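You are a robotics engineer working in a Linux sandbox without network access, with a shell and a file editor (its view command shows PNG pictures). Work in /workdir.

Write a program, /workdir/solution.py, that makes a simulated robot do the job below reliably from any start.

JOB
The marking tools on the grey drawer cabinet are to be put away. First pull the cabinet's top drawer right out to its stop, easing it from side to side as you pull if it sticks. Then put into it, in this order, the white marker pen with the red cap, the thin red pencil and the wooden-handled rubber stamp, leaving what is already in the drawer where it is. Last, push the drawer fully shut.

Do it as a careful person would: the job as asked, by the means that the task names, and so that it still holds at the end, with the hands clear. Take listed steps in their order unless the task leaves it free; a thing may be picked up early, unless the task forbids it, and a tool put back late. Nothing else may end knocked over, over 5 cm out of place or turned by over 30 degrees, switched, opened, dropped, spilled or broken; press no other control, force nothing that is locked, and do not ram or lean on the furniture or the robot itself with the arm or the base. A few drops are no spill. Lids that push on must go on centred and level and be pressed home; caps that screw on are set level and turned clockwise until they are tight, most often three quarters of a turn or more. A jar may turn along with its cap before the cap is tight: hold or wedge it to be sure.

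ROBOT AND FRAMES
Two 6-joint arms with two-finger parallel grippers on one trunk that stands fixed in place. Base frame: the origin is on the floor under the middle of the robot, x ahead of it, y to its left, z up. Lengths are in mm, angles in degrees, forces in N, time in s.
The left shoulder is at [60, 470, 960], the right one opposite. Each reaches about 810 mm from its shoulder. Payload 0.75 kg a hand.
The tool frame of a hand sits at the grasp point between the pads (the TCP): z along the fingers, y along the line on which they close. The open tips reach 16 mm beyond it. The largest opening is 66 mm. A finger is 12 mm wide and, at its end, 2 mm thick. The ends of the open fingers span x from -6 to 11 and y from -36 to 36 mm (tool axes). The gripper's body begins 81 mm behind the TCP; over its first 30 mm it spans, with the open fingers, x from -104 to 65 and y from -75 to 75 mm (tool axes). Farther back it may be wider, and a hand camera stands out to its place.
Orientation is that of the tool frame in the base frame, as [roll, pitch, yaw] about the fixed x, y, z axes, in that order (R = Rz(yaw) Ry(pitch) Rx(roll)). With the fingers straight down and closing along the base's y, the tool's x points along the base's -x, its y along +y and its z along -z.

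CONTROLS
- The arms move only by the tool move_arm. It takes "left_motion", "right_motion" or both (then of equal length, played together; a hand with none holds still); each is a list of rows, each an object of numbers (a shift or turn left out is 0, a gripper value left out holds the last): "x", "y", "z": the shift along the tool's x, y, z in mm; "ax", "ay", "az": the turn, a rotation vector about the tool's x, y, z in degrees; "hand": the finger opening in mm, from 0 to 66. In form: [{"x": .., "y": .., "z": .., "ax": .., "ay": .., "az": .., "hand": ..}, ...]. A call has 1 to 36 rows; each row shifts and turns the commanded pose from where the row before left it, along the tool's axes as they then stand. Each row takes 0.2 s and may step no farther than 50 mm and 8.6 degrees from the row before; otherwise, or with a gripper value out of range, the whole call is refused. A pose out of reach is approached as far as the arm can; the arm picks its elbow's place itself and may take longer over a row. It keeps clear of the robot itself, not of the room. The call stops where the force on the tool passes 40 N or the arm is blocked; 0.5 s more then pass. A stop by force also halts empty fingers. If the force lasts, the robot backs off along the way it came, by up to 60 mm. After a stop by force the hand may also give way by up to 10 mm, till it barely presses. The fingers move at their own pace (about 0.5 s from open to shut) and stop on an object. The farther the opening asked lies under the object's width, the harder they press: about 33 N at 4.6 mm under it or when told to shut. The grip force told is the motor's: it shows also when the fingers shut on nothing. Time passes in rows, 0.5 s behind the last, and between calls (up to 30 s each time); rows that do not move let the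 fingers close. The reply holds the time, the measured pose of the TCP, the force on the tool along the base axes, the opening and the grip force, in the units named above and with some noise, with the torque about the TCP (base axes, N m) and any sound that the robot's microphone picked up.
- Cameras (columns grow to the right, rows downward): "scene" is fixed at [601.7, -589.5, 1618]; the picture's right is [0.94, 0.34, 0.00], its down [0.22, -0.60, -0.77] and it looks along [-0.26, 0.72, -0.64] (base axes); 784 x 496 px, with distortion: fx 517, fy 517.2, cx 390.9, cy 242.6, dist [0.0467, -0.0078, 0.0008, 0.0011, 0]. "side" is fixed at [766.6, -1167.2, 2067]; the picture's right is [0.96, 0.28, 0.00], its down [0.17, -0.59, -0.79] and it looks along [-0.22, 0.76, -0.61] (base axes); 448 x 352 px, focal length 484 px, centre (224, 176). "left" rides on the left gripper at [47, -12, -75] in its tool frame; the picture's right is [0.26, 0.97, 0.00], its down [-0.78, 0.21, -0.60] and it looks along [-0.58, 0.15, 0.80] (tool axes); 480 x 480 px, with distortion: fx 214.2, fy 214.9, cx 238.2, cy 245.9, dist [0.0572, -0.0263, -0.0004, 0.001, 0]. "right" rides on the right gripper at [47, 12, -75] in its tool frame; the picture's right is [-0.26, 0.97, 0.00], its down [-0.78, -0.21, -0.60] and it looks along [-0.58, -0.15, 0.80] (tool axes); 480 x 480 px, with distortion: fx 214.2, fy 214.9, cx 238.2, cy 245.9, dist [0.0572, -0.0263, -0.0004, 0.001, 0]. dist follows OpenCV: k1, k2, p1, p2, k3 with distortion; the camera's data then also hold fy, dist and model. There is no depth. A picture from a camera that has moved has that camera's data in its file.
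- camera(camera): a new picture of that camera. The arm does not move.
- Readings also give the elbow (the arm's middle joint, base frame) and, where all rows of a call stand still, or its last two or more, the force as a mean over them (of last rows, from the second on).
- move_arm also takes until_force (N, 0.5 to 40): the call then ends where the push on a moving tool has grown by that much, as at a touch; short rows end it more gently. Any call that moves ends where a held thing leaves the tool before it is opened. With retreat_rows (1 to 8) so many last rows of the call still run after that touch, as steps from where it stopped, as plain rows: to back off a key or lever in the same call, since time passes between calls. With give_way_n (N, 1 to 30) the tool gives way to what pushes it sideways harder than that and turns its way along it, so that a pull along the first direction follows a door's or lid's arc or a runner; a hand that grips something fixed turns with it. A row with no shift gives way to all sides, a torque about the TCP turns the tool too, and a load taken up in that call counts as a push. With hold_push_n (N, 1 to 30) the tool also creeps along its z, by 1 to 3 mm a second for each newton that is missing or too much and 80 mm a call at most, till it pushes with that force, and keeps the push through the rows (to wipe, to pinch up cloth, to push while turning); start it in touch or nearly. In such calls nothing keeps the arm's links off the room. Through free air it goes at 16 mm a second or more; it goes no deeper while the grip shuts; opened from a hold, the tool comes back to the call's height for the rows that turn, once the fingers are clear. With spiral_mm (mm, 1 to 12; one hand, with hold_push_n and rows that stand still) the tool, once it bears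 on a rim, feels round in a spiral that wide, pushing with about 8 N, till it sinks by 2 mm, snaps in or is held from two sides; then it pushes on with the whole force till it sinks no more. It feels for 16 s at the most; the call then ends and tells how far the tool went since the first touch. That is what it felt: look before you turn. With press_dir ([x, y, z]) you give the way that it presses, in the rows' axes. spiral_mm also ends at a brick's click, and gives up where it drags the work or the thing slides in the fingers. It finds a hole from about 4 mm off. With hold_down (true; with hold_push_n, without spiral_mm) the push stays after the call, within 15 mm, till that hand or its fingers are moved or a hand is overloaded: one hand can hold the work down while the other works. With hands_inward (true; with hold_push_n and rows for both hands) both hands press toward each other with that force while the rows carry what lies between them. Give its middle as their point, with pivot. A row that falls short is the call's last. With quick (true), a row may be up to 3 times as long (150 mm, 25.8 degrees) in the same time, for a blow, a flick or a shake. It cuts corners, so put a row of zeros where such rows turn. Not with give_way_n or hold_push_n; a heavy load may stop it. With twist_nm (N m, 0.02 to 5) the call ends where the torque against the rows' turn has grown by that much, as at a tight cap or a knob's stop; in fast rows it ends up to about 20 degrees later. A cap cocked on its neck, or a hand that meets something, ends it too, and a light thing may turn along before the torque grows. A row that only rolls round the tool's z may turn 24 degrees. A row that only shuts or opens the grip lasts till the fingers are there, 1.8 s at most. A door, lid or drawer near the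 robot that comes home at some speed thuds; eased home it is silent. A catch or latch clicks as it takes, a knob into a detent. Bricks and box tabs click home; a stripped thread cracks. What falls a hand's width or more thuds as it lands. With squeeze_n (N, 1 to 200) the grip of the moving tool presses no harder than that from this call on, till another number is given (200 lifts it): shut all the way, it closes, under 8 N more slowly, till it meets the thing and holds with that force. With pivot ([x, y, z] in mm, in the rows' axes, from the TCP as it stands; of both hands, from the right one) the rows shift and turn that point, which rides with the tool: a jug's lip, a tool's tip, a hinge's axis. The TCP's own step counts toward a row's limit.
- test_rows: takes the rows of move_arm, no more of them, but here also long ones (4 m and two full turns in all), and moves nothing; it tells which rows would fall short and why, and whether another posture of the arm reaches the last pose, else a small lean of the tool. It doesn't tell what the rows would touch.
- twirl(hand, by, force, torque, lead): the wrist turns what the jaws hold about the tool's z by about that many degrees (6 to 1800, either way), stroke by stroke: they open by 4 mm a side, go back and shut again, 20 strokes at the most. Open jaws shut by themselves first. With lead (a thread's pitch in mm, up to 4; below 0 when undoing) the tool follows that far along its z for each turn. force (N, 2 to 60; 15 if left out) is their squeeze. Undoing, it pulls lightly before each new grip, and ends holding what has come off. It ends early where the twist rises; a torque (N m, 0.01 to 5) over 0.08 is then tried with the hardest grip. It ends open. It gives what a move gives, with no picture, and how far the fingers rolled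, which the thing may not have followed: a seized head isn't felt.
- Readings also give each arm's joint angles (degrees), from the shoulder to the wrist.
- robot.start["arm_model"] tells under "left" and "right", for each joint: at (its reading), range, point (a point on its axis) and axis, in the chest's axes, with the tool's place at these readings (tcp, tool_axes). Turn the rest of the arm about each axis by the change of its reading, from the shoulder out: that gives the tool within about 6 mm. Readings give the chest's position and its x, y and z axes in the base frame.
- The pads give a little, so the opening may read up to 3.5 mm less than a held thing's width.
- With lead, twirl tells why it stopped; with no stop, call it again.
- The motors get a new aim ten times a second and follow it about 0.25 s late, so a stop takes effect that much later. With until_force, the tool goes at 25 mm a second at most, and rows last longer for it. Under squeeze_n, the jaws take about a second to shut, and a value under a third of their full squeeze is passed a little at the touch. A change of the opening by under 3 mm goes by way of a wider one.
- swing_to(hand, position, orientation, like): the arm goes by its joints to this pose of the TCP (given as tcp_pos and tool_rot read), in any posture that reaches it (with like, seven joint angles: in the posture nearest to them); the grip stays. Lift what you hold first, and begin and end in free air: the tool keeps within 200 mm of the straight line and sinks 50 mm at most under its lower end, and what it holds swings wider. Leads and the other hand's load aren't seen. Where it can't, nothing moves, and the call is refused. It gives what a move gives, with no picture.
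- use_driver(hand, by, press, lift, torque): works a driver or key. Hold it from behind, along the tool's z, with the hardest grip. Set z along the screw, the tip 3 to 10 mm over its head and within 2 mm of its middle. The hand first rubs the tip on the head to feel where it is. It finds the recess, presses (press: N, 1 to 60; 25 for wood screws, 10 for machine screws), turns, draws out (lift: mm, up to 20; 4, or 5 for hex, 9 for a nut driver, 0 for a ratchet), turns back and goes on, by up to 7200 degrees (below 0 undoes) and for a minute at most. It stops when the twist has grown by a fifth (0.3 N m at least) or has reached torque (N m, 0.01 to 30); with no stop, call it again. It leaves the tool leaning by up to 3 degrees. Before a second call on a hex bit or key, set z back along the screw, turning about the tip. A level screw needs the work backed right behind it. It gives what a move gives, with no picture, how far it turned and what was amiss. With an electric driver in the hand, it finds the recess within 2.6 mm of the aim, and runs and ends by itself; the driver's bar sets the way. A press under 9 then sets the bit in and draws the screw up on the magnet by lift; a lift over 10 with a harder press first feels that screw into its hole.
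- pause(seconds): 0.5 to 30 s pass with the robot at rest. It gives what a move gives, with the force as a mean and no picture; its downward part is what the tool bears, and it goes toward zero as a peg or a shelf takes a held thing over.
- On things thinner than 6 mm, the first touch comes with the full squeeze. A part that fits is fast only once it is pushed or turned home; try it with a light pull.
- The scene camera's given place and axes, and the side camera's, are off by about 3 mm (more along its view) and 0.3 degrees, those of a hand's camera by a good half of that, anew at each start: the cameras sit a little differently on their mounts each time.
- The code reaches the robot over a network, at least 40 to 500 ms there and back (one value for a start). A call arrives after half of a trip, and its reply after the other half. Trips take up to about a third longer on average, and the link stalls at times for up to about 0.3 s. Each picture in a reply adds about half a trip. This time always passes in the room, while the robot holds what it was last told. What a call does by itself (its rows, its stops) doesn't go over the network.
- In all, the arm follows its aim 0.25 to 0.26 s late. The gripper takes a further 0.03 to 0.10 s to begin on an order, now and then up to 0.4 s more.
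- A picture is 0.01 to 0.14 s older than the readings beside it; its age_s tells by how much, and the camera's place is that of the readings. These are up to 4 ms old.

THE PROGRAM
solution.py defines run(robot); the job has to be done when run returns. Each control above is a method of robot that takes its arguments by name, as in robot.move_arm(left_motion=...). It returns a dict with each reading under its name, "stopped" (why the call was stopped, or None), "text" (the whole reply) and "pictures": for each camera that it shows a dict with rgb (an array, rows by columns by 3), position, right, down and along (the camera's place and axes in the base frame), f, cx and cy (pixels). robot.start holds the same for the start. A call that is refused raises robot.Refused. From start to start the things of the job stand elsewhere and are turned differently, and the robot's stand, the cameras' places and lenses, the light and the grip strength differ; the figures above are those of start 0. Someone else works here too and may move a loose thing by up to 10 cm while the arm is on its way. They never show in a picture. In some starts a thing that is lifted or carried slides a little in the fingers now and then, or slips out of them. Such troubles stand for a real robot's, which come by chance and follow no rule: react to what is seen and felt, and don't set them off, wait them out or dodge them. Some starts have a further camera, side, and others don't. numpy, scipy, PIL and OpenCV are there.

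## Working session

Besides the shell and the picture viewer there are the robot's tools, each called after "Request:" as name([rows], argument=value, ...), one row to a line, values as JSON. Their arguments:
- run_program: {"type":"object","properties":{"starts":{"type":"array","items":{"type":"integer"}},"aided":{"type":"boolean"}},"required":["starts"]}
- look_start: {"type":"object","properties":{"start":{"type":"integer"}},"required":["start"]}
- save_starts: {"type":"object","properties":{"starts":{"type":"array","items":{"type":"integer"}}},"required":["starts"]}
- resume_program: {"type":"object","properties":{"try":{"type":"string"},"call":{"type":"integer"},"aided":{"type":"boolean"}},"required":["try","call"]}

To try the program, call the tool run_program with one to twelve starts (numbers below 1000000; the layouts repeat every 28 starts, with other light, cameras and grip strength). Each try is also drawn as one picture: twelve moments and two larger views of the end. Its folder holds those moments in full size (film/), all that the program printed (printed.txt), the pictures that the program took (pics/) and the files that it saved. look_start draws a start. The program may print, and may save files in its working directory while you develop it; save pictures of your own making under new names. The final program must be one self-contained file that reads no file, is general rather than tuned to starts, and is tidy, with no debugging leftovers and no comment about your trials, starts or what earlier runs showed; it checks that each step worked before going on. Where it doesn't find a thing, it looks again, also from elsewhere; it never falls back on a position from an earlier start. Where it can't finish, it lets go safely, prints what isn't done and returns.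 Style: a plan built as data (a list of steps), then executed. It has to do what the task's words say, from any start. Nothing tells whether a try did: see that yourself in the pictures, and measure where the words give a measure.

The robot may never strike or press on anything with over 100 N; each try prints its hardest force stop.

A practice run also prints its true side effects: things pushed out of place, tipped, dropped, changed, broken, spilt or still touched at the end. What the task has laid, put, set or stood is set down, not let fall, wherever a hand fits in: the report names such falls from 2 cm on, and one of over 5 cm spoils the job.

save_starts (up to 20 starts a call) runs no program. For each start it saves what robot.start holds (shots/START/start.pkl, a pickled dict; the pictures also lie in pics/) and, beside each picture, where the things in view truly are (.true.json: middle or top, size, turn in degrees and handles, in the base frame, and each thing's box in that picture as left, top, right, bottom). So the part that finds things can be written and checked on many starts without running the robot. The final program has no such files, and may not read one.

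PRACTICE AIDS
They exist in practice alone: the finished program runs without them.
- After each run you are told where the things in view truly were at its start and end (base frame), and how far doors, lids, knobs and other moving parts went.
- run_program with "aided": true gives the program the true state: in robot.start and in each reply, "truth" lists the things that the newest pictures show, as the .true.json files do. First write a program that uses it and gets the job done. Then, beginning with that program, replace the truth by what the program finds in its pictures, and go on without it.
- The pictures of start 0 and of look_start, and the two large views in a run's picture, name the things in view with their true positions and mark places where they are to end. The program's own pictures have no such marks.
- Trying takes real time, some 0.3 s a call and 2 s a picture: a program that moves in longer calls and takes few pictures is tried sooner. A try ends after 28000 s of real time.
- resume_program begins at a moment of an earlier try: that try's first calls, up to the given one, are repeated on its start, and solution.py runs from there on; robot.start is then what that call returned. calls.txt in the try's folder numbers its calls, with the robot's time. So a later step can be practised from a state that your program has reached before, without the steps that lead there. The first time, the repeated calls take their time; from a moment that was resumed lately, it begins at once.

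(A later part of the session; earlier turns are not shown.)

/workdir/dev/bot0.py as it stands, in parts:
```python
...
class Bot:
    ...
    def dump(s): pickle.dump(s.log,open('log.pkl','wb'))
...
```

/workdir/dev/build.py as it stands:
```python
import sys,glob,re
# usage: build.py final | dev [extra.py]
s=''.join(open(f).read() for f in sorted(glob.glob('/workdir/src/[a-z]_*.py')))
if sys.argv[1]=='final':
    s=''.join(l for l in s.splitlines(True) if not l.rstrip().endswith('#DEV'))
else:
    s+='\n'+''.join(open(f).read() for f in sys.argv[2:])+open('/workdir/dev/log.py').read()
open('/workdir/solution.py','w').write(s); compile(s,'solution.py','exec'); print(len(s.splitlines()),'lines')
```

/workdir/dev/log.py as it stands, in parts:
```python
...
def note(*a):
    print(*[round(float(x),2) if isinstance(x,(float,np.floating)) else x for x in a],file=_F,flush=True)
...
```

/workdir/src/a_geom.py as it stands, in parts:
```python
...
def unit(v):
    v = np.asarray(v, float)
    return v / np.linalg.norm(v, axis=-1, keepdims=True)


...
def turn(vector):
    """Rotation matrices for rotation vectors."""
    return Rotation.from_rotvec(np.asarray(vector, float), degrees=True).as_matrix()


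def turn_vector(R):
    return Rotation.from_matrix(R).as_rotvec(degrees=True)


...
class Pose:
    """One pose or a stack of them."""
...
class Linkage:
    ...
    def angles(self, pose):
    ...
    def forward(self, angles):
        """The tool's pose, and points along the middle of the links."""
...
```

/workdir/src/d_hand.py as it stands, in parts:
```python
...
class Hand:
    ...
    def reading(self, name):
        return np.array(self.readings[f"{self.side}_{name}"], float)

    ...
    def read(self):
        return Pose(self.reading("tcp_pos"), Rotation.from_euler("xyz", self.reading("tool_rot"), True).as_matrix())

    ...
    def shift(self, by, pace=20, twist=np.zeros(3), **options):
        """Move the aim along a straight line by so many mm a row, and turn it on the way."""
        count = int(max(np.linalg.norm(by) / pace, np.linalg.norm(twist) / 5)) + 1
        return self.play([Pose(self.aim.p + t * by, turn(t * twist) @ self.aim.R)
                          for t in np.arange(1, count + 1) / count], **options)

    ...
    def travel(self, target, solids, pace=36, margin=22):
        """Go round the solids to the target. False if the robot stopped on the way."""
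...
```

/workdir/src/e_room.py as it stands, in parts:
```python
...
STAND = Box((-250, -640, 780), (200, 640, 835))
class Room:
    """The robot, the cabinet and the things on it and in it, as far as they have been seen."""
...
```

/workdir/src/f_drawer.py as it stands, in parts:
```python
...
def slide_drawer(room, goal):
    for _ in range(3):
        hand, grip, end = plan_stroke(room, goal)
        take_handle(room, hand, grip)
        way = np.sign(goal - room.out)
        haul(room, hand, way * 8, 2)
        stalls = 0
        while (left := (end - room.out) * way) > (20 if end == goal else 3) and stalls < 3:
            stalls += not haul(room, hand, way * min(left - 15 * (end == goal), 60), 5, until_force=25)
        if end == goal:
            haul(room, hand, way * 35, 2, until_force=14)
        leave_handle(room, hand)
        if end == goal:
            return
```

Request:
run_program(starts=[9,17,6,1], aided=true)

```text
start 9: the program crashed; ended at 45 s after 10 calls; force stops 0; side effects: none; picture: runs/008_start9/film.png
truly, at the start (base frame, mm): top decal cabinet drawer middle [600.0, 317.0, 855.0], slid to 0.0 (shut 0.0, open 365.0); marker pen middle [551.0, 283.0, 959.0], turned 90.0 degrees; pencil middle [444.0, 331.0, 954.0], turned 38.0 degrees; rubber stamp middle [443.0, 232.0, 988.0], turned -34.0 degrees
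truly, at the end (base frame, mm): top decal cabinet drawer middle [600.0, 317.0, 855.0], slid to 0.0 (shut 0.0, open 365.0); marker pen middle [551.0, 283.0, 959.0], turned 90.0 degrees; pencil middle [444.0, 331.0, 954.0], turned 38.0 degrees; rubber stamp middle [443.0, 232.0, 988.0], turned -34.0 degrees; second decal cabinet drawer middle [600.0, 317.0, 742.0], slid to 0.0 (shut 0.0, open 365.0); third decal cabinet drawer middle [600.0, 317.0, 628.0], slid to 0.0 (shut 0.0, open 365.0); measuring jug middle [410.0, -760.0, 952.0], turned -130.0 degrees; wad of backing paper middle [121.0, -722.0, 898.0], turned -90.0 degrees; fourth decal cabinet drawer middle [600.0, 317.0, 515.0], slid to 0.0 (shut 0.0, open 365.0)
truly, parts that move: top decal cabinet drawer slides from 0 (shut) to 365 (open) mm: 0 at the start, 0 to 0 on the way, 0 at the end; second decal cabinet drawer slides from 0 (shut) to 365 (open) mm: 0 at the start, 0 to 0 on the way, 0 at the end; third decal cabinet drawer slides from 0 (shut) to 365 (open) mm: 0 at the start, 0 to 0 on the way, 0 at the end; fourth decal cabinet drawer slides from 0 (shut) to 365 (open) mm: 0 at the start, 0 to 0 on the way, 0 at the end
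Traceback (most recent call last):
  File "solution.py", line 1102, in run
    try: _run(Spy(robot))
         ~~~~^^^^^^^^^^^^
  File "solution.py", line 1061, in run
    slide_drawer(room,TRAVEL); print('open',room.out,_dr())
    ~~~~~~~~~~~~^^^^^^^^^^^^^
  File "solution.py", line 1045, in slide_drawer
    take_handle(room, hand, grip)
    ~~~~~~~~~~~^^^^^^^^^^^^^^^^^^
  File "solution.py", line 1017, in take_handle
    hand.settle(pose(back), 3)
    ~~~~~~~~~~~^^^^^^^^^^^^^^^
  File "solution.py", line 832, in settle
    raise Trouble(f"the {self.side} hand can't get to its place")
<run_path>.Trouble: the left hand can't get to its place

start 17: the program crashed; ended at 0 s after 0 calls; force stops 0; side effects: none; picture: runs/008_start17/film.png
truly, at the start (base frame, mm): top decal cabinet drawer middle [341.0, 861.0, 855.0], slid to 0.0 (shut 0.0, open 365.0); marker pen middle [373.0, 882.0, 959.0], turned 146.0 degrees; pencil middle [124.0, 932.0, 954.0], turned -158.0 degrees; rubber stamp middle [272.0, 793.0, 988.0], turned -105.0 degrees
truly, at the end (base frame, mm): top decal cabinet drawer middle [341.0, 861.0, 855.0], slid to 0.0 (shut 0.0, open 365.0); marker pen middle [373.0, 882.0, 959.0], turned 146.0 degrees; pencil middle [124.0, 932.0, 954.0], turned -158.0 degrees; rubber stamp middle [272.0, 793.0, 988.0], turned -105.0 degrees
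truly, parts that move: top decal cabinet drawer slides from 0 (shut) to 365 (open) mm: 0 at the start, 0 to 0 on the way, 0 at the end
Traceback (most recent call last):
  File "solution.py", line 1102, in run
    try: _run(Spy(robot))
         ~~~~^^^^^^^^^^^^
  File "solution.py", line 1061, in run
    slide_drawer(room,TRAVEL); print('open',room.out,_dr())
    ~~~~~~~~~~~~^^^^^^^^^^^^^
  File "solution.py", line 1044, in slide_drawer
    hand, grip, end = plan_stroke(room, goal)
                      ~~~~~~~~~~~^^^^^^^^^^^^
  File "solution.py", line 999, in plan_stroke
    raise Trouble("no hand can move the drawer")
<run_path>.Trouble: no hand can move the drawer

start 6: the program ran to its end; ended at 134 s after 46 calls; force stops 0; side effects: none; picture: runs/008_start6/film.png
truly, at the start (base frame, mm): top decal cabinet drawer middle [550.0, 317.0, 855.0], slid to 0.0 (shut 0.0, open 365.0); marker pen middle [467.0, 408.0, 959.0], turned -71.0 degrees; pencil middle [543.0, 387.0, 954.0], turned -104.0 degrees; rubber stamp middle [417.0, 266.0, 988.0], turned -84.0 degrees
truly, at the end (base frame, mm): top decal cabinet drawer middle [550.0, 316.0, 855.0], slid to 0.8 (shut 0.0, open 365.0); marker pen middle [467.0, 408.0, 959.0], turned -71.0 degrees; pencil middle [543.0, 387.0, 954.0], turned -104.0 degrees; rubber stamp middle [417.0, 266.0, 988.0], turned -84.0 degrees; large rubber squeegee middle [474.0, 327.0, 831.0], turned -70.0 degrees; second decal cabinet drawer middle [550.0, 317.0, 742.0], slid to 0.0 (shut 0.0, open 365.0); third decal cabinet drawer middle [550.0, 317.0, 628.0], slid to 0.0 (shut 0.0, open 365.0); tape dispenser middle [644.0, 500.0, 986.0], turned -90.0 degrees; fourth decal cabinet drawer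 middle [550.0, 317.0, 515.0], slid to 0.0 (shut 0.0, open 365.0)
truly, parts that move: top decal cabinet drawer slides from 0 (shut) to 365 (open) mm: 0 at the start, 0 to 365 on the way, 0.8 at the end; second decal cabinet drawer slides from 0 (shut) to 365 (open) mm: 0 at the start, 0 to 0 on the way, 0 at the end; third decal cabinet drawer slides from 0 (shut) to 365 (open) mm: 0 at the start, 0 to 0 on the way, 0 at the end; fourth decal cabinet drawer slides from 0 (shut) to 365 (open) mm: 0 at the start, 0 to 0 on the way, 0 at the end; kettle lid turns from 0 (shut) to 82 (open) degrees: -0 at the start, -0 to -0 on the way, -0 at the end
open 365.7044266693392 365.0
[('large rubber squeegee', array([ -80., -223.,  831.]), -70.0), ('magnifying glass', array([  76., -178.,  837.]), -90.0)]
shut -1.5484117447231025 0.8

start 1: the program ran to its end; ended at 127 s after 44 calls; force stops 0; side effects: none; picture: runs/008_start1/film.png
truly, at the start (base frame, mm): top decal cabinet drawer middle [500.0, 317.0, 855.0], slid to 0.0 (shut 0.0, open 365.0); marker pen middle [363.0, 216.0, 959.0], turned -162.0 degrees; pencil middle [377.0, 487.0, 954.0], turned -21.0 degrees; rubber stamp middle [322.0, 392.0, 988.0], turned 175.0 degrees; measuring jug middle [310.0, -760.0, 952.0], turned -130.0 degrees; kettle lid middle [525.0, -777.0, 1095.0], turned to -0.0 degrees (shut 0.0, open 82.0); kettle switch middle [416.0, -792.0, 918.0], turned to 0.0 degrees (shut 0.0, open 14.0); kettle middle [515.0, -803.0, 994.0], turned -110.0 degrees
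truly, at the end (base frame, mm): top decal cabinet drawer middle [500.0, 317.0, 855.0], slid to 0.5 (shut 0.0, open 365.0); marker pen middle [363.0, 216.0, 959.0], turned -162.0 degrees; pencil middle [377.0, 487.0, 954.0], turned -21.0 degrees; rubber stamp middle [322.0, 392.0, 988.0], turned 175.0 degrees; large rubber squeegee middle [424.0, 327.0, 831.0], turned -70.0 degrees; second decal cabinet drawer middle [500.0, 317.0, 742.0], slid to 0.0 (shut 0.0, open 365.0); magnifying glass middle [580.0, 372.0, 837.0], turned -90.0 degrees; third decal cabinet drawer middle [500.0, 317.0, 628.0], slid to 0.0 (shut 0.0, open 365.0); tape dispenser middle [630.0, 558.0, 986.0], turned -90.0 degrees; fourth decal cabinet drawer middle [500.0, 317.0, 515.0], slid to 0.0 (shut 0.0, open 365.0)
truly, parts that move: top decal cabinet drawer slides from 0 (shut) to 365 (open) mm: 0 at the start, 0 to 365 on the way, 0.5 at the end; kettle lid turns from 0 (shut) to 82 (open) degrees: -0 at the start, -0 to -0 on the way, -0 at the end; kettle switch turns from 0 (shut) to 14 (open) degrees: 0 at the start, 0 to 0 on the way, 0 at the end; second decal cabinet drawer slides from 0 (shut) to 365 (open) mm: 0 at the start, 0 to 0 on the way, 0 at the end; third decal cabinet drawer slides from 0 (shut) to 365 (open) mm: 0 at the start, 0 to 0 on the way, 0 at the end; fourth decal cabinet drawer slides from 0 (shut) to 365 (open) mm: 0 at the start, 0 to 0 on the way, 0 at the end
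open 364.8050514342523 365.0
[('large rubber squeegee', array([ -76., -222.,  831.]), -70.0), ('magnifying glass', array([  80., -178.,  837.]), -90.0)]
shut -0.6650932036989374 0.5
```

```bash
cd /workdir; cut -c1-330 runs/008_start9/log.txt; cat runs/008_start17/log.txt; cut -c1-420 runs/008_start6/log.txt | sed -e 's/slide_drawer\///; s/until_force/uf/'
```

```text
cabinet [600.6 181.9   0. ] 124.18
stroke left [-28.4 -37.8 873.5] [ 0.8  0.5 -0.3] 35.32 -11.34
 33.0 r park/go/travel n14  [ 293.3 -471.3 1155.5] lag [-3.2  1.4  4.6] F [ 9.3 -0.1  9.2] w 66.0 dr 0.0
 36.7 l take_handle/go/travel n13  [489.3  96.9 900.5] lag [ 0.4 -3.  -0.8] F [-10.1  17.7   4.5] w 36.0 dr 0.0
 look1 l err [0. 0. 0. 0. 0. 0.] chg [-2.  -9.8  6.5  2.3 -2.2  1.2  0. ] sd [5.4 2.  0.8 0.2 0.3 0.6 4. ] 85 0.31 0.0
 39.1 l settle/approach/shift n4  [534.8 117.1 881.3] lag [0.5 1.5 3.2] F [ 4.8 -9.7 -0.8] w 36.0 dr 0.0
 40.1 l settle/approach/shift n1  [534.2 122.2 875.2] lag [ 1.3  0.9 13.3] F [ 10.7 -16.1  -5.8] w 36.0 dr 0.0
 41.1 l settle/approach/shift n1  [534.3 122.9 880.2] lag [ 2.  -0.4 18.4] F [ 11.4 -18.6  -8.1] w 36.0 dr 0.0
 look2 l err [-2.  -9.8  6.5  2.3 -2.2  1.2] chg [-0.3 -1.4  2.1  0.6 -1.6 -0.4  0. ] sd [2.5 1.  0.9 0.2 0.4 0.3 4. ] 96 0.48 0.0
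 43.1 l settle/approach/shift n2  [550.4 132.1 884.8] lag [ 3.  -0.8 13.6] F [-5.4  5.  -3.7] w 36.0 dr 0.0
 44.1 l settle/approach/shift n1  [551.9 130.6 887.3] lag [2.5 0.3 6.4] F [-8.6  9.5  0.4] w 36.0 dr 0.0
 45.2 l settle/approach/shift n1  [553.6 129.5 888.1] lag [ 0.2  2.5 -1.7] F [ 3.3 -4.7  2.2] w 36.0 dr 0.0
cpu 30.47
cabinet [430.4 769.2   0. ] 516.38
cpu 28.25
cabinet [554.8 185.7   0. ] 541.54
stroke right [-41.8 -38.7 875.7] [ 0.4  0.9 -0.3] 365.0 -2.67
 32.2 l park/go/travel n8  [ 292.2  469.5 1157.7] lag [-2.3  0.7  2.2] F [10.  -0.7 10.8] w 66.0 dr 0.0
 36.9 r take_handle/go/travel n20  [475.5  62.6 920.3] lag [  1.5  -2.5 -10.9] F [1.3 1.5 3.8] w 36.0 dr 0.0
 look1 r err [0. 0. 0. 0. 0. 0.] chg [-2.5  1.2  6.4  2.2  1.7  0.9  0. ] sd [4.3 0.6 0.3 0.2 0.2 0.3 4. ] 178 0.71 0.0
 38.8 r settle/approach/shift n4  [498.7 104.2 884.3] lag [-0.5  1.3 -4.4] F [ -9.3 -13.    6.6] w 36.0 dr 0.0
 39.7 r settle/approach/shift n1  [496.3 107.9 886.3] lag [-0.   1.3  0.1] F [ -7.6 -11.6   5. ] w 36.0 dr 0.0
 40.5 r settle/approach/shift n1  [497.6 109.8 891. ] lag [-0.9 -0.6 -0.1] F [ 4.7  2.9 -0.3] w 36.0 dr 0.0
 look2 r err [-2.5  1.2  6.4  2.2  1.7  0.9] chg [ 0.4  1.7 -0.9 -0.5  0.3 -0.   0. ] sd [2.7 0.5 0.4 0.3 0.2 0.2 4. ] 113 0.53 0.0
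 41.8 r settle/approach/shift n1  [504.1 122.9 887.7] lag [-1.1  1.9 -3.6] F [ -9.5 -11.9   7.6] w 36.0 dr 0.0
 42.7 r settle/approach/shift n1  [503.3 126.2 884.9] lag [-0.4  1.1 -4.4] F [ -8.9 -13.3   8.8] w 36.0 dr 0.0
 44.3 r take_handle/approach/shift n4  [513.6 146.3 875.4] lag [-1.1  2.  -4.1] F [ -9.6 -11.9  10.1] w 36.0 dr 0.0
 45.5 r take_handle/set_opening n2  [514.4 147.4 878.5] lag [-1.9  0.9 -7.2] F [-6.9 -8.3  8.8] w 9.6 dr 0.5
 47.4 r haul/shift n6  [514.7 143.1 878.3] lag [-0.3 -2.8  0.2] F [13.2 15.6 -7.6] w 9.6 dr 4.3
out 4.3
 50.6 r haul/shift n13 {'uf': 25} [514.1  84.1 875.8] lag [ 0.4 -3.8  2.5] F [13.6 15.7 -4.1] w 9.6 dr 62.5
out 63.3
 53.8 r haul/shift n13 {'uf': 25} [513.3  25.3 875.5] lag [ 0.6 -5.   0.3] F [14.7 16.   0.1] w 9.6 dr 120.9
out 122.1
 57.1 r haul/shift n13 {'uf': 25} [513.1 -35.3 875.8] lag [-0.  -4.4 -0.3] F [15.2 13.9 -0.4] w 9.6 dr 181.6
out 182.7
 60.3 r haul/shift n13 {'uf': 25} [512.6 -95.3 876.1] lag [ 0.3 -4.4 -0.3] F [14.8 11.9  0. ] w 9.6 dr 241.5
out 242.7
 63.5 r haul/shift n13 {'uf': 25} [ 512.6 -154.8  876.5] lag [-0.2 -4.9 -0.4] F [13.6  9.8 -0.5] w 9.6 dr 301.1
out 302.2
 66.2 r haul/shift n10 {'uf': 25} [ 512.6 -201.1  876.8] lag [-0.2 -6.4 -0.3] F [13.5  7.5  0.2] w 9.6 dr 347.5
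out 348.5
 69.6 r haul/shift n18 {'uf': 14} [ 512.5 -218.3  877.1] lag [ -0.  -24.2  -0.3] F [ 5.9 -0.8  0.1] w 9.6 dr 365.0 stopped in row 14 (right hand): the force on the tool changed by as much as was asked; the commanded pose now lies on the row's line, as far along as the tool got
out 365.7
 70.8 r leave_handle/set_opening n2  [ 511.  -218.9  874.5] lag [1.5 0.6 2.6] F [ 1.2 -0.2  0. ] w 35.6 dr 365.0
 72.5 r leave_handle/shift n5  [ 485.6 -277.4  890.8] lag [ 0.6 -1.2 10.3] F [12.2  3.  -9.7] w 35.6 dr 365.0
 76.2 r park/go/travel n15  [ 292.7 -467.  1158.4] lag [-2.8 -2.8  1.5] F [ 1.3  0.7 -7.4] w 35.6 dr 365.0
vantage [ 404.2  110.7 1060. ] [ 0.6 -0.3 -0.8] 0.93
 83.4 l run/go/travel n30  [ 404.6  111.6 1062.7] lag [-0.4 -0.9 -2.7] F [ 2.  -1.2  7.5] w 66.0 dr 365.0
 look3 l err [0. 0. 0. 0. 0. 0.] chg [ 7.   4.1 -3.2  0.4  1.   0.8 -2.5] sd [0.7 0.9 1.1 0.3 0.2 0.1 1.9] 217 0.69 0.74
vantage [ 358.5  129.  1060. ] [ 0.3 -0.2 -0.9] 1.0
 85.4 l run/go/travel n3  [ 358.3  131.2 1057.1] lag [ 0.2 -2.2  2.9] F [-9.5 13.8 -8.3] w 66.0 dr 365.0
 look4 l err [ 7.   4.1 -3.2  0.4  1.   0.8] chg [-0.6  1.2  0.5  0.3  0.  -0.5 -0. ] sd [1.4 1.7 2.2 0.7 0.5 0.1 4. ] 95 0.73 0.98
stroke right [-41.8 -38.7 875.7] [ 0.4  0.9 -0.3] 0.0 -2.67
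 97.1 l park/go/travel n31  [ 294.6  470.5 1155.9] lag [-4.7 -0.3  4. ] F [10.5 -1.4  8.1] w 66.0 dr 365.0
 101.0 r take_handle/go/travel n15  [ 473.9 -305.   915.9] lag [ 1.8 -0.6 -6.5] F [ 2.3 -0.2  4.5] w 35.6 dr 365.0
 look5 r err [-2.   2.9  5.2  1.5  1.9  0.8] chg [-1.5  1.9 -0.2  1.3  1.2  0.3  2.3] sd [3.5 1.5 0.3 0.1 0.1 0.3 1.5] 214 0.91 0.87
 103.0 r settle/approach/shift n3  [ 493.4 -262.   888.1] lag [ 3.9  1.3 -3.8] F [-10.7  -2.4   4.6] w 35.6 dr 365.0
 103.8 r settle/approach/shift n1  [ 497.  -260.1  890.1] lag [ 2.4  1.3 -3.1] F [-11.5  -1.8   5.4] w 35.6 dr 365.0
 look6 r err [-1.9  2.5  0.9  1.7  1.6  0.5] chg [ 0.4 -0.2  1.6 -0.2  0.1 -0.1 -0.4] sd [2.2 1.6 0.2 0.1 0.1 0.2 1.6] 136 0.8 0.7
 105.5 r settle/approach/shift n2  [ 501.9 -242.6  884.5] lag [ 3.1  1.6 -3.5] F [-11.1  -2.7   6. ] w 35.6 dr 365.0
 107.0 r take_handle/approach/shift n4  [ 511.3 -220.2  875.3] lag [ 3.4  1.3 -3.2] F [-11.3  -4.1   5.7] w 35.6 dr 365.0
 108.2 r take_handle/set_opening n2  [ 511.8 -220.   874.5] lag [ 2.9  1.1 -2.4] F [-13.1  -4.3   5.8] w 10.8 dr 364.9
 109.8 r haul/shift n5  [ 512.1 -215.9  874.4] lag [-0.3  5.   0.1] F [ 0.  -4.8  2.2] w 10.4 dr 360.9
out 363.57
 113.1 r haul/shift n13 {'uf': 25} [ 512.4 -158.7  874.5] lag [-0.1  7.8 -0.1] F [-12.7  -9.5   4.2] w 10.4 dr 303.6
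out 306.37
 116.3 r haul/shift n13 {'uf': 25} [512.9 -96.5 873.9] lag [-0.3  5.6  0.6] F [-12.9 -11.1   6.3] w 10.0 dr 241.7
out 244.17
 119.5 r haul/shift n13 {'uf': 25} [513.5 -35.6 873.2] lag [-0.4  4.7  0.7] F [-13.8 -13.5   5.3] w 10.0 dr 180.8
out 183.26
 122.8 r haul/shift n13 {'uf': 25} [514.   24.6 873.1] lag [-0.3  4.5  0.1] F [-15.2 -15.6   6.2] w 10.0 dr 120.7
out 123.06
 126.0 r haul/shift n13 {'uf': 25} [514.8  86.7 873.7] lag [-0.6  2.4 -0.6] F [-14.8 -16.7   9. ] w 10.0 dr 58.7
out 60.96
 128.8 r haul/shift n10 {'uf': 25} [515.4 134.2 875.5] lag [-0.4  0.9 -1.8] F [-11.  -13.5  10.9] w 9.6 dr 11.9
out 13.46
 131.4 r haul/shift n18 {'uf': 14} [517.3 149.2 875.6] lag [-1.8 20.9 -0.1] F [11.4  9.2 -6.6] w 8.8 dr -0.0 heard: click stopped in row 10 (right hand): the force on the tool changed by as much as was asked; the commanded pose now lies on the row's line, as far along as the tool got
out -1.55
 132.6 r leave_handle/set_opening n2  [516.8 148.8 874. ] lag [0.5 0.4 1.6] F [ 6.4  6.4 -4.8] w 35.6 dr -0.0
 134.2 r leave_handle/shift n5  [489.1  88.  883. ] lag [ 2.4  0.9 17.1] F [12.2 15.8 -8.9] w 35.6 dr 0.8
cpu 43.44
```

View /workdir/runs/008_start9/film.png

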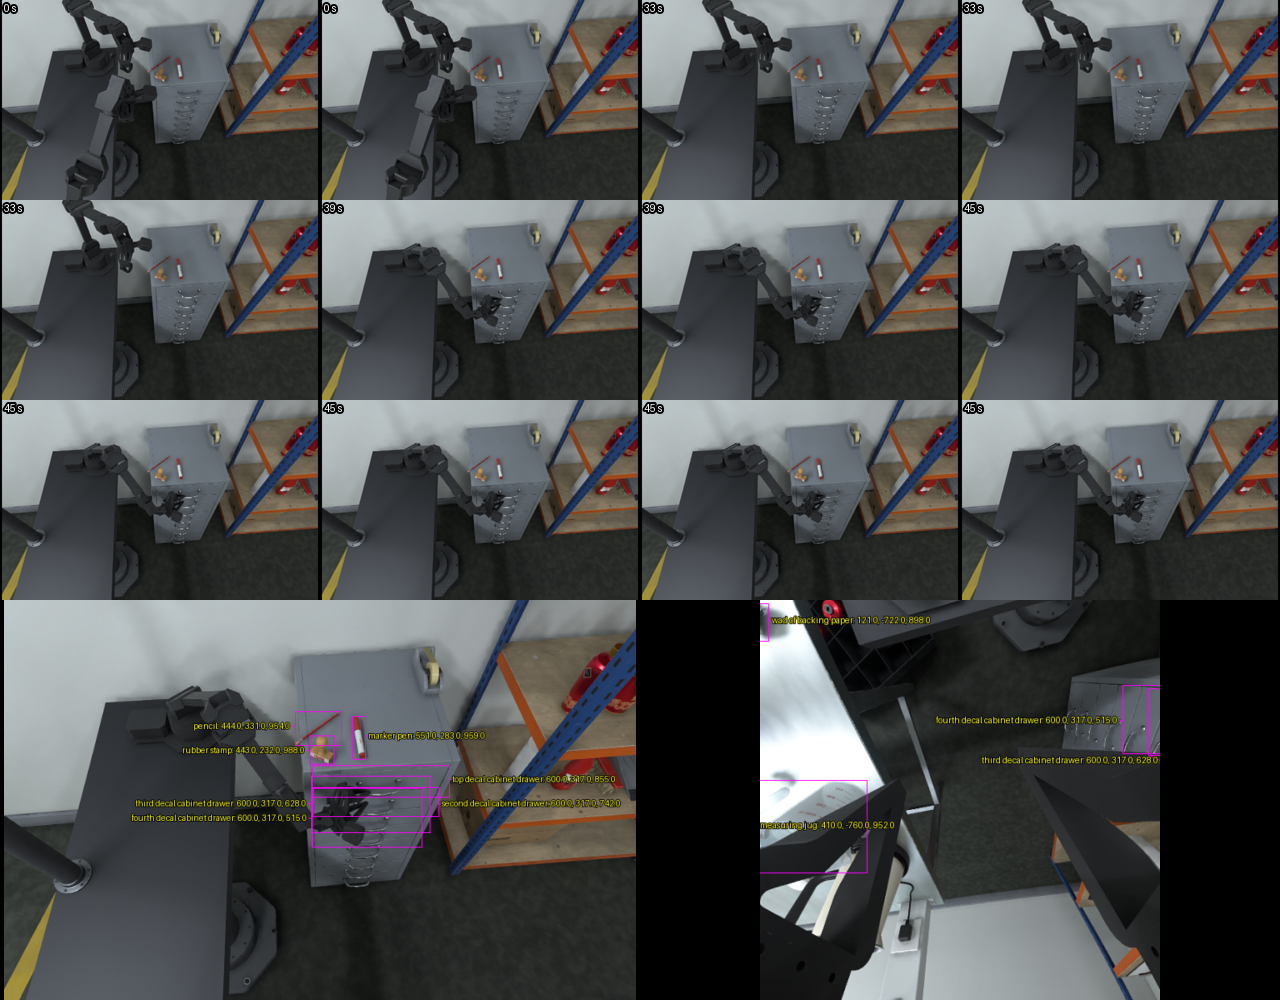

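```bash
cd /workdir; cat > dev/x2.py <<'E'
def run(robot):
    room=Room(robot); rng=np.random.default_rng(1); D=[]
    for h in room.hands[::-1]:
        def sync():
            h.readings=robot.swing_to(hand=h.side,position=h.read.p.tolist(),orientation=h.reading('tool_rot').tolist(),like=h.reading('joint angles').tolist())
        a=h.read; sync(); h.aim=a; note('sync',h.readings['time_s'],h.read.p-a.p,h.readings['text'].split('\n')[-1])
        s=1 if h.side=='left' else -1
        for P in ([Pose(np.array([420,-380,1080.]),h.rest.R),Pose(np.array([760,-330,1050.]),turn([0,-60,0])@h.rest.R)] if s<0 else [Pose(np.array([420,330,1100.]),turn([0,0,40])@h.rest.R),Pose(np.array([570,170,1090.]),turn([-10,-20,0])@h.rest.R)]):
            h.travel(P,[STAND])
            for k in range(14):
                q0=h.arm.angles(h.aim); r0=h.arm.angles(h.read)
                size=[25,25,8,8,4][k%5]
                h.shift(P.p+rng.normal(size=3)*size*.6-h.aim.p if k%5<2 else unit(rng.normal(size=3))*size,[20,5][k%2],turn_vector(turn(rng.normal(size=3)*2)@P.R@h.aim.R.T) if k%5<2 else np.zeros(3))
                q1=h.arm.angles(h.aim); r1=h.arm.angles(h.read); D.append((h.side,q0,r0,q1,r1))
                note('dq',np.round(q1-q0,2).tolist(),'moved',np.round(r1-r0,2).tolist(),'lag',np.round(q1-r1,2).tolist())
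            r0=h.arm.angles(h.read); h.readings=robot.pause(seconds=5); note('creep',np.round(h.arm.angles(h.read)-r0,2).tolist())
        h.travel(h.rest,[STAND])
    pickle.dump(D,open('lag.pkl','wb'))
E
python dev/build.py dev dev/x2.py
```

```text
1108 lines
```

Request:
run_program(starts=[3,5], aided=true)

```text
start 3: the program ran to its end; ended at 102 s after 68 calls; force stops 0; side effects: none; picture: runs/009_start3/film.png
truly, at the start (base frame, mm): top decal cabinet drawer middle [500.0, 317.0, 855.0], slid to 0.0 (shut 0.0, open 365.0); marker pen middle [498.0, 274.0, 959.0], turned -170.0 degrees; pencil middle [390.0, 568.0, 954.0], turned 65.0 degrees; rubber stamp middle [331.0, 412.0, 988.0], turned -139.0 degrees; measuring jug middle [310.0, -760.0, 952.0], turned -130.0 degrees; kettle lid middle [525.0, -777.0, 1095.0], turned to -0.0 degrees (shut 0.0, open 82.0); kettle switch middle [416.0, -792.0, 918.0], turned to 0.0 degrees (shut 0.0, open 14.0); kettle middle [515.0, -803.0, 994.0], turned -110.0 degrees
truly, at the end (base frame, mm): top decal cabinet drawer middle [500.0, 317.0, 855.0], slid to 0.0 (shut 0.0, open 365.0); marker pen middle [498.0, 274.0, 959.0], turned -170.0 degrees; pencil middle [390.0, 568.0, 954.0], turned 65.0 degrees; rubber stamp middle [331.0, 412.0, 988.0], turned -139.0 degrees; measuring jug middle [310.0, -760.0, 952.0], turned -130.0 degrees; kettle lid middle [525.0, -777.0, 1095.0], turned to -0.0 degrees (shut 0.0, open 82.0); tape dispenser middle [630.0, 552.0, 986.0], turned -90.0 degrees; kettle switch middle [416.0, -792.0, 918.0], turned to 0.0 degrees (shut 0.0, open 14.0); kettle middle [515.0, -803.0, 994.0], turned -110.0 degrees
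truly, parts that move: top decal cabinet drawer slides from 0 (shut) to 365 (open) mm: 0 at the start, 0 to 0 on the way, 0 at the end; kettle lid turns from 0 (shut) to 82 (open) degrees: -0 at the start, -0 to -0 on the way, -0 at the end; kettle switch turns from 0 (shut) to 14 (open) degrees: 0 at the start, 0 to 0 on the way, 0 at the end; bench lamp switch turns from -9 (shut) to 9 (open) degrees: 9 at the start, 9 to 9 on the way, 9 at the end; second decal cabinet drawer slides from 0 (shut) to 365 (open) mm: 0 at the start, 0 to 0 on the way, 0 at the end; third decal cabinet drawer slides from 0 (shut) to 365 (open) mm: 0 at the start, 0 to 0 on the way, 0 at the end

start 5: the program ran to its end; ended at 110 s after 68 calls; force stops 0; side effects: none; picture: runs/009_start5/film.png
truly, at the start (base frame, mm): top decal cabinet drawer middle [500.0, 317.0, 855.0], slid to 0.0 (shut 0.0, open 365.0); marker pen middle [617.0, 266.0, 959.0], turned -99.0 degrees; pencil middle [515.0, 366.0, 954.0], turned -2.0 degrees; rubber stamp middle [439.0, 272.0, 988.0], turned -163.0 degrees; measuring jug middle [310.0, -760.0, 952.0], turned -130.0 degrees; kettle lid middle [525.0, -777.0, 1095.0], turned to -0.0 degrees (shut 0.0, open 82.0); kettle switch middle [416.0, -792.0, 918.0], turned to 0.0 degrees (shut 0.0, open 14.0); kettle middle [515.0, -803.0, 994.0], turned -110.0 degrees; second decal cabinet drawer middle [500.0, 317.0, 742.0], slid to 0.0 (shut 0.0, open 365.0)
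truly, at the end (base frame, mm): top decal cabinet drawer middle [500.0, 317.0, 855.0], slid to 0.0 (shut 0.0, open 365.0); marker pen middle [617.0, 266.0, 959.0], turned -99.0 degrees; pencil middle [515.0, 366.0, 954.0], turned -2.0 degrees; rubber stamp middle [439.0, 272.0, 988.0], turned -163.0 degrees; measuring jug middle [310.0, -760.0, 952.0], turned -130.0 degrees; kettle lid middle [525.0, -777.0, 1095.0], turned to -0.0 degrees (shut 0.0, open 82.0); tape dispenser middle [689.0, 500.0, 986.0], turned -90.0 degrees; kettle middle [515.0, -803.0, 994.0], turned -110.0 degrees
truly, parts that move: top decal cabinet drawer slides from 0 (shut) to 365 (open) mm: 0 at the start, 0 to 0 on the way, 0 at the end; kettle lid turns from 0 (shut) to 82 (open) degrees: -0 at the start, -0 to -0 on the way, -0 at the end; kettle switch turns from 0 (shut) to 14 (open) degrees: 0 at the start, 0 to 0 on the way, 0 at the end; second decal cabinet drawer slides from 0 (shut) to 365 (open) mm: 0 at the start, 0 to 0 on the way, 0 at the end; bench lamp switch turns from -9 (shut) to 9 (open) degrees: 9 at the start, 9 to 9 on the way, 9 at the end; third decal cabinet drawer slides from 0 (shut) to 365 (open) mm: 0 at the start, 0 to 0 on the way, 0 at the end
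```

```bash
cd /workdir; ls runs; grep -E "^(sync|dq|creep)" runs/009_start3/log.txt | cut -c1-200
```

```text
003_start3
004_start3
005_start4
006_start3
006_start4
007_start0
008_start1
008_start17
008_start6
008_start9
009_start3
009_start5
sync 0.8 [0.  0.  0.1] chest axes: [[1.0, 0.0, 0.0], [0.0, 1.0, 0.0], [0.0, 0.0, 1.0]]
dq [2.67, -3.41, -5.23, 2.02, 4.28, 1.52] moved [2.82, -3.63, -5.41, 1.94, 3.66, 1.64] lag [0.27, 0.08, -1.0, 0.16, 0.44, 0.29]
dq [-1.35, 4.48, 5.49, -2.6, -3.57, -1.24] moved [-1.04, 2.55, 4.25, -2.33, -2.97, -0.74] lag [-0.05, 2.01, 0.24, -0.11, -0.16, -0.22]
dq [0.05, 1.38, 2.49, 0.0, -1.12, 0.04] moved [-0.05, 1.45, 2.59, -0.09, -1.16, -0.06] lag [0.06, 1.94, 0.14, -0.01, -0.12, -0.13]
dq [-0.23, -1.32, -0.93, -0.0, -0.39, -0.23] moved [-0.09, 0.06, -0.17, 0.06, -0.38, -0.1] lag [-0.07, 0.56, -0.62, -0.07, -0.13, -0.26]
dq [-0.03, 0.77, 0.93, 0.0, -0.16, -0.04] moved [-0.09, -0.03, -0.02, -0.1, -0.04, -0.09] lag [-0.01, 1.36, 0.33, 0.03, -0.25, -0.2]
dq [5.38, -1.16, -4.5, 7.02, 1.77, 6.12] moved [5.01, 0.06, -3.32, 6.65, 1.21, 5.76] lag [0.36, 0.14, -0.85, 0.4, 0.31, 0.16]
dq [-7.73, 2.43, 5.08, -10.05, -4.13, -6.5] moved [-6.99, 0.69, 4.07, -9.24, -3.61, -5.98] lag [-0.38, 1.88, 0.16, -0.41, -0.21, -0.36]
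dq [0.1, -1.51, -2.27, 0.0, 0.75, 0.15] moved [-0.13, -0.04, -1.13, -0.2, 0.23, -0.12] lag [-0.15, 0.4, -0.97, -0.21, 0.3, -0.09]
dq [-1.1, 0.75, 0.76, -0.06, 0.06, -1.09] moved [-1.0, 0.01, -0.06, -0.13, 0.11, -0.99] lag [-0.25, 1.14, -0.16, -0.13, 0.26, -0.2]
dq [-0.56, 0.11, 0.5, -0.03, -0.36, -0.58] moved [-0.46, 0.04, 0.34, 0.04, -0.06, -0.46] lag [-0.35, 1.21, 0.0, -0.2, -0.03, -0.31]
dq [0.59, -1.68, -1.04, 3.5, 2.42, 0.67] moved [0.06, -0.74, -0.48, 3.01, 2.34, -0.02] lag [0.17, 0.27, -0.56, 0.29, 0.04, 0.37]
dq [4.43, -4.62, -7.02, 1.36, 4.25, 4.26] moved [4.34, -4.3, -6.65, 1.41, 4.0, 4.37] lag [0.27, -0.04, -0.93, 0.23, 0.29, 0.26]
dq [-0.9, -0.65, -1.7, 0.03, 1.03, -0.92] moved [-0.43, -0.61, -1.51, -0.01, 0.99, -0.45] lag [-0.2, -0.08, -1.12, 0.27, 0.33, -0.22]
dq [-1.09, 0.48, 1.01, 0.03, -0.55, -1.09] moved [-1.16, -0.08, -0.01, 0.05, -0.09, -1.17] lag [-0.13, 0.48, -0.11, 0.25, -0.13, -0.13]
creep [-0.02, -0.03, 0.14, 0.07, -0.05, -0.03]
dq [1.04, -1.37, 0.11, 4.92, 0.39, 3.49] moved [1.08, -1.61, -0.43, 4.9, -0.01, 3.88] lag [-0.09, 0.39, -0.8, 0.15, -0.09, -0.28]
dq [-0.04, -2.2, -3.34, -4.97, 1.98, -2.19] moved [0.03, -2.33, -3.3, -4.25, 2.13, -1.8] lag [-0.16, 0.52, -0.84, -0.57, -0.24, -0.67]
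dq [0.69, 1.37, 2.18, 1.3, -0.47, 1.61] moved [0.5, 0.2, 1.4, 0.9, -0.21, 1.13] lag [0.03, 1.68, -0.06, -0.17, -0.5, -0.18]
dq [-0.27, -1.16, -0.86, -0.17, -0.39, -0.21] moved [0.04, -0.06, -0.3, -0.01, -0.09, 0.02] lag [-0.28, 0.59, -0.62, -0.33, -0.8, -0.41]
dq [-0.18, 0.35, -0.02, -0.43, 0.26, -0.53] moved [-0.21, -0.07, -0.21, -0.53, 0.08, -0.63] lag [-0.25, 1.0, -0.43, -0.24, -0.62, -0.31]
dq [-3.8, 3.14, 4.79, -3.46, -3.96, -3.09] moved [-3.97, 0.98, 4.15, -3.84, -4.14, -3.47] lag [-0.08, 3.17, 0.22, 0.14, -0.44, 0.07]
dq [2.96, -0.91, -5.93, 0.66, 4.58, 0.49] moved [2.72, -0.18, -5.25, 0.86, 4.45, 0.62] lag [0.15, 2.44, -0.46, -0.06, -0.32, -0.05]
dq [0.36, 0.09, 1.55, 1.21, -1.22, 1.48] moved [0.41, 0.13, 0.91, 1.03, -0.88, 1.43] lag [0.11, 2.4, 0.17, 0.12, -0.66, -0.01]
dq [0.04, 0.29, 2.05, 1.03, -1.61, 1.26] moved [0.01, 0.15, 2.09, 0.84, -1.74, 1.07] lag [0.15, 2.54, 0.13, 0.31, -0.52, 0.18]
dq [-0.27, -0.18, -0.91, -0.78, 0.57, -0.94] moved [0.05, -0.07, -0.15, -0.1, 0.28, -0.18] lag [-0.17, 2.43, -0.64, -0.36, -0.24, -0.58]
dq [1.41, 0.22, -2.77, 6.32, 2.84, 5.61] moved [1.03, -0.04, -2.45, 5.49, 2.54, 4.68] lag [0.22, 2.69, -0.95, 0.47, 0.07, 0.35]
dq [-3.33, -8.5, -11.16, -12.29, 0.7, -14.71] moved [-2.91, -6.14, -10.93, -11.33, 0.55, -14.05] lag [-0.2, 0.34, -1.18, -0.49, 0.21, -0.31]
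dq [0.01, 0.21, 1.94, 0.67, -1.65, 0.84] moved [-0.05, 0.15, 0.92, 0.27, -1.16, 0.38] lag [-0.14, 0.4, -0.16, -0.1, -0.28, 0.15]
dq [-0.68, -0.89, -2.48, -1.52, 1.33, -1.82] moved [-0.7, -1.18, -2.06, -1.36, 1.05, -1.54] lag [-0.12, 0.69, -0.58, -0.26, 0.0, -0.13]
creep [-0.05, -0.11, -0.21, -0.08, -0.01, -0.05]
sync 50.9 [ 0.4 -0.1 -0.4] chest axes: [[1.0, 0.0, 0.0], [0.0, 1.0, 0.0], [0.0, 0.0, 1.0]]
dq [-1.44, -9.16, -5.35, 0.75, 1.39, 0.46] moved [-1.08, -9.53, -5.82, 0.6, 1.19, -0.1] lag [-0.34, -0.03, -1.23, 0.12, 0.32, 0.08]
dq [2.04, 14.33, 14.3, -0.05, -6.18, -0.98] moved [1.61, 12.25, 12.69, 0.01, -5.37, -0.8] lag [0.09, 2.05, 0.38, 0.06, -0.48, -0.09]
dq [0.29, 1.47, 2.28, 0.0, -0.81, 0.3] moved [0.22, 1.55, 2.37, -0.0, -0.82, 0.13] lag [0.16, 1.97, 0.28, 0.06, -0.47, 0.08]
dq [-0.59, 0.87, 2.14, -0.01, -1.27, -0.58] moved [-0.19, 0.89, 2.36, 0.0, -1.47, -0.17] lag [-0.24, 1.95, 0.06, 0.05, -0.27, -0.32]
dq [-0.44, -0.17, 0.33, -0.01, -0.51, -0.43] moved [-0.45, 0.16, 0.27, -0.03, -0.47, -0.45] lag [-0.22, 1.61, 0.12, 0.07, -0.31, -0.3]
dq [0.53, -11.36, -18.91, -1.95, 8.15, 2.3] moved [0.39, -9.85, -17.99, -1.62, 7.49, 1.96] lag [-0.08, 0.11, -0.79, -0.27, 0.35, 0.04]
dq [-0.49, 3.97, 8.52, -0.71, -4.66, 1.14] moved [-0.32, 1.69, 6.88, -0.66, -3.52, 1.15] lag [-0.24, 2.39, 0.85, -0.31, -0.79, 0.02]
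dq [-0.43, 0.44, -0.75, -0.01, 1.2, -0.39] moved [-0.41, 0.41, 0.22, -0.03, 0.64, -0.09] lag [-0.27, 2.42, -0.12, -0.29, -0.24, -0.28]
dq [-0.14, 0.91, 2.52, 0.0, -1.6, -0.2] moved [-0.2, 1.1, 1.86, 0.0, -1.35, -0.14] lag [-0.2, 2.23, 0.54, -0.29, -0.49, -0.34]
dq [0.54, 0.3, 0.58, 0.01, -0.3, 0.53] moved [0.13, 0.33, 0.7, -0.0, -0.37, 0.12] lag [0.21, 2.21, 0.43, -0.28, -0.42, 0.07]
dq [0.2, -2.9, -9.31, 2.19, 11.1, -2.54] moved [0.2, -0.8, -8.12, 1.71, 10.44, -2.23] lag [0.21, 0.11, -0.76, 0.2, 0.24, -0.24]
dq [-0.95, 2.86, 5.88, -0.44, -7.14, -0.8] moved [-0.72, 0.98, 4.75, -0.28, -6.32, -0.95] lag [-0.02, 1.99, 0.37, 0.04, -0.58, -0.09]
dq [0.09, 1.6, 2.48, 0.0, -0.88, 0.08] moved [-0.02, 1.54, 2.4, -0.04, -0.99, -0.02] lag [0.09, 2.05, 0.45, 0.08, -0.46, 0.02]
dq [0.1, 0.97, 0.12, -0.0, 0.85, 0.1] moved [0.0, 0.97, 0.21, -0.04, 0.4, 0.01] lag [0.19, 2.06, 0.36, 0.12, -0.02, 0.12]
creep [0.01, 0.24, 0.26, -0.0, -0.02, 0.01]
dq [-0.08, -3.74, -5.99, -0.18, 3.42, 0.17] moved [0.02, -4.0, -8.27, -0.19, 4.24, 0.67] lag [0.0, 0.0, 0.0, 0.0, 0.0, 0.0]
dq [-1.13, 14.57, 30.74, -1.98, -17.77, -4.04] moved [-0.88, 12.34, 30.19, -1.92, -17.44, -3.15] lag [-0.25, 2.24, 0.55, -0.06, -0.33, -0.88]
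dq [-0.56, -2.26, -3.97, -0.2, 1.74, -0.42] moved [-0.57, 0.31, -1.97, -0.2, 0.98, -0.42] lag [-0.24, -0.33, -1.45, -0.06, 0.44, -0.89]
dq [0.03, 2.76, 4.67, -0.01, -1.91, -0.11] moved [-0.06, 0.15, 3.1, -0.08, -1.06, -0.13] lag [-0.15, 2.27, 0.11, 0.0, -0.41, -0.87]
dq [-0.12, -0.94, -2.28, -0.03, 1.35, -0.03] moved [-0.21, 0.16, -1.61, -0.05, 1.02, -0.18] lag [-0.06, 1.17, -0.55, 0.02, -0.08, -0.71]
dq [1.33, -12.94, -25.34, 2.22, 12.86, 4.25] moved [1.27, -11.77, -25.9, 2.23, 12.77, 3.53] lag [0.0, 0.0, 0.0, 0.0, 0.0, 0.0]
dq [0.02, 0.07, -0.29, 0.02, -0.14, 0.01] moved [0.02, 0.07, -0.29, 0.02, -0.14, 0.01] lag [0.0, 0.0, 0.0, 0.0, 0.0, 0.0]
dq [-0.28, 5.15, 11.36, -0.1, -6.19, -0.46] moved [-0.04, 2.28, 9.15, -0.11, -5.21, -0.03] lag [-0.24, 2.86, 2.21, 0.01, -0.99, -0.43]
dq [-0.61, 2.71, 5.91, -0.24, -3.17, -0.69] moved [-0.52, 3.21, 7.5, -0.11, -3.88, -0.8] lag [-0.33, 2.37, 0.62, -0.12, -0.27, -0.33]
dq [-0.12, -1.12, -2.8, -0.04, 1.68, -0.05] moved [-0.09, 0.23, -2.42, 0.03, 1.54, -0.02] lag [-0.36, 1.02, 0.25, -0.2, -0.14, -0.35]
dq [0.73, 5.35, 8.55, -0.6, -5.45, -0.71] moved [0.29, 3.77, 7.59, -0.78, -4.94, -0.95] lag [0.08, 2.61, 1.21, -0.02, -0.65, -0.11]
dq [-1.08, -3.83, -10.68, 0.95, 9.16, 4.37] moved [-0.84, -1.66, -10.13, 0.75, 8.85, 3.86] lag [-0.17, 0.45, 0.67, 0.18, -0.34, 0.41]
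dq [0.27, 1.01, 3.41, 0.1, -2.4, 0.17] moved [0.0, -0.34, 1.77, 0.03, -1.59, 0.32] lag [0.1, 1.8, 2.3, 0.26, -1.15, 0.26]
dq [-0.1, -1.57, -1.65, -0.04, 0.09, -0.09] moved [-0.0, -0.08, 0.24, 0.04, -0.59, -0.07] lag [0.0, 0.32, 0.41, 0.17, -0.47, 0.24]
creep [-0.03, -0.11, -0.24, -0.06, 0.04, -0.01]
```

```bash
cd /workdir; cat > dev/t13.py <<'E'
exec(open('/workdir/dev/common.py').read())
np.set_printoptions(precision=2)
def sim(D,delta):
    err=[];errq=[]; s=np.zeros(6)
    for i,(side,q0,r0,q1,r1) in enumerate(D):
        if i%14==0 or abs(q1-r1).max()<1e-6:
            s=np.sign(q1-q0)*(abs(q1-r1).max()>1e-6); continue
        s1=np.clip(s+(q1-q0)/delta,-1,1); pred=r0+(q1-q0)-delta*(s1-s); s=s1
        if abs(q1-q0).max()<4.7:
            errq.append(r1-pred); err.append(LK[side].forward(r1)[0].p-LK[side].forward(pred)[0].p)
    return np.array(errq),np.array(err)
for r in ('009_start3','009_start5'):
    A=pickle.load(open(f'runs/{r}/lag.pkl','rb'))
    for D in (A[:28],A[28:]):
        ds=np.arange(.05,2,.05); E=np.array([np.abs(sim(D,np.full(6,d))[0]).mean(0) for d in ds]); best=ds[E.argmin(0)]
        print(r,D[0][0],best,'rms',sim(D,best)[1].std(0),'fixed',sim(D,np.array([.22,1,.55,.22,.3,.25]))[1].std(0),'none',sim(D,np.full(6,.01))[1].std(0), 'mean lag',np.mean([d[3]-d[4] for d in D],0))
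E
python dev/t13.py; grep -E "out of reach|stopped" runs/009_start*/log.txt | cut -c1-400
```

```text
009_start3 right [0.25 0.8  0.4  0.2  0.15 0.25] rms [0.38 0.72 1.5 ] fixed [0.54 0.68 1.  ] none [2.53 1.37 4.4 ] mean lag [-0.05  1.17 -0.42 -0.03 -0.12 -0.11]
009_start3 left [0.2  1.95 0.8  0.6  0.25 0.2 ] rms [0.41 0.46 3.59] fixed [0.71 0.53 2.26] none [2.02 1.86 7.46] mean lag [-0.08  1.43  0.26 -0.02 -0.29 -0.17]
009_start5 right [0.15 0.8  0.4  0.15 0.25 0.25] rms [0.49 0.52 1.74] fixed [0.66 0.68 1.7 ] none [2.44 1.27 4.71] mean lag [-0.    1.17 -0.3   0.04 -0.12 -0.03]
009_start5 left [0.2  1.45 0.5  1.75 0.25 0.6 ] rms [0.84 0.62 1.14] fixed [0.89 0.71 1.85] none [2.03 2.03 7.21] mean lag [ 0.05  0.8  -0.28  0.   -0.04 -0.09]
runs/009_start3/log.txt: 78.7 l run/run/shift n2  [ 571.2  169.  1082.2] lag [ 6.2  3.4 -6.2] F [-8.3  6.6 -2.3] w 66.0 dr 0.0 left hand out of reach, approached as far as the arm can: row 1 (row 1: the arm is stretched; short by 6.0 mm and 2.0 degrees)
runs/009_start3/log.txt: 84.7 l run/run/shift n11  [ 574.6  161.5 1076.9] lag [25.7 -7.5 18.7] F [-15.2   8.4  -6.6] w 66.0 dr 0.0 left hand out of reach, approached as far as the arm can: row 6 (row 6: the arm is stretched; short by 5.0 mm and 0.0 degrees)
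runs/009_start3/log.txt: 85.5 l run/run/shift n2  [ 575.1  161.3 1079.5] lag [22.9 -5.8  6.1] F [-13.9   7.1  -5.4] w 66.0 dr 0.0 left hand out of reach, approached as far as the arm can: row 1 (row 1: the arm is stretched; short by 12.0 mm and 1.0 degrees)
runs/009_start5/log.txt: 85.8 l run/run/shift n2  [ 573.   170.5 1068.5] lag [4.4 1.9 7.5] F [13.  -6.   5.5] w 66.0 dr 0.0 left hand out of reach, approached as far as the arm can: row 1 (row 1: the arm is stretched; short by 4.0 mm and 2.0 degrees)
runs/009_start5/log.txt: 91.9 l run/run/shift n11  [ 572.6  158.9 1085.1] lag [27.7 -4.9 10.5] F [ 6.3 -4.9  5.8] w 66.0 dr 0.0 left hand out of reach, approached as far as the arm can: row 5 (row 5: the arm is stretched; short by 3.0 mm and 0.0 degrees)
runs/009_start5/log.txt: 92.9 l run/run/shift n2  [ 574.1  159.7 1081.2] lag [23.9 -4.2  4.4] F [ 8.2 -6.5  5.6] w 66.0 dr 0.0 left hand out of reach, approached as far as the arm can: row 1 (row 1: the arm is stretched; short by 13.0 mm and 1.0 degrees)
```

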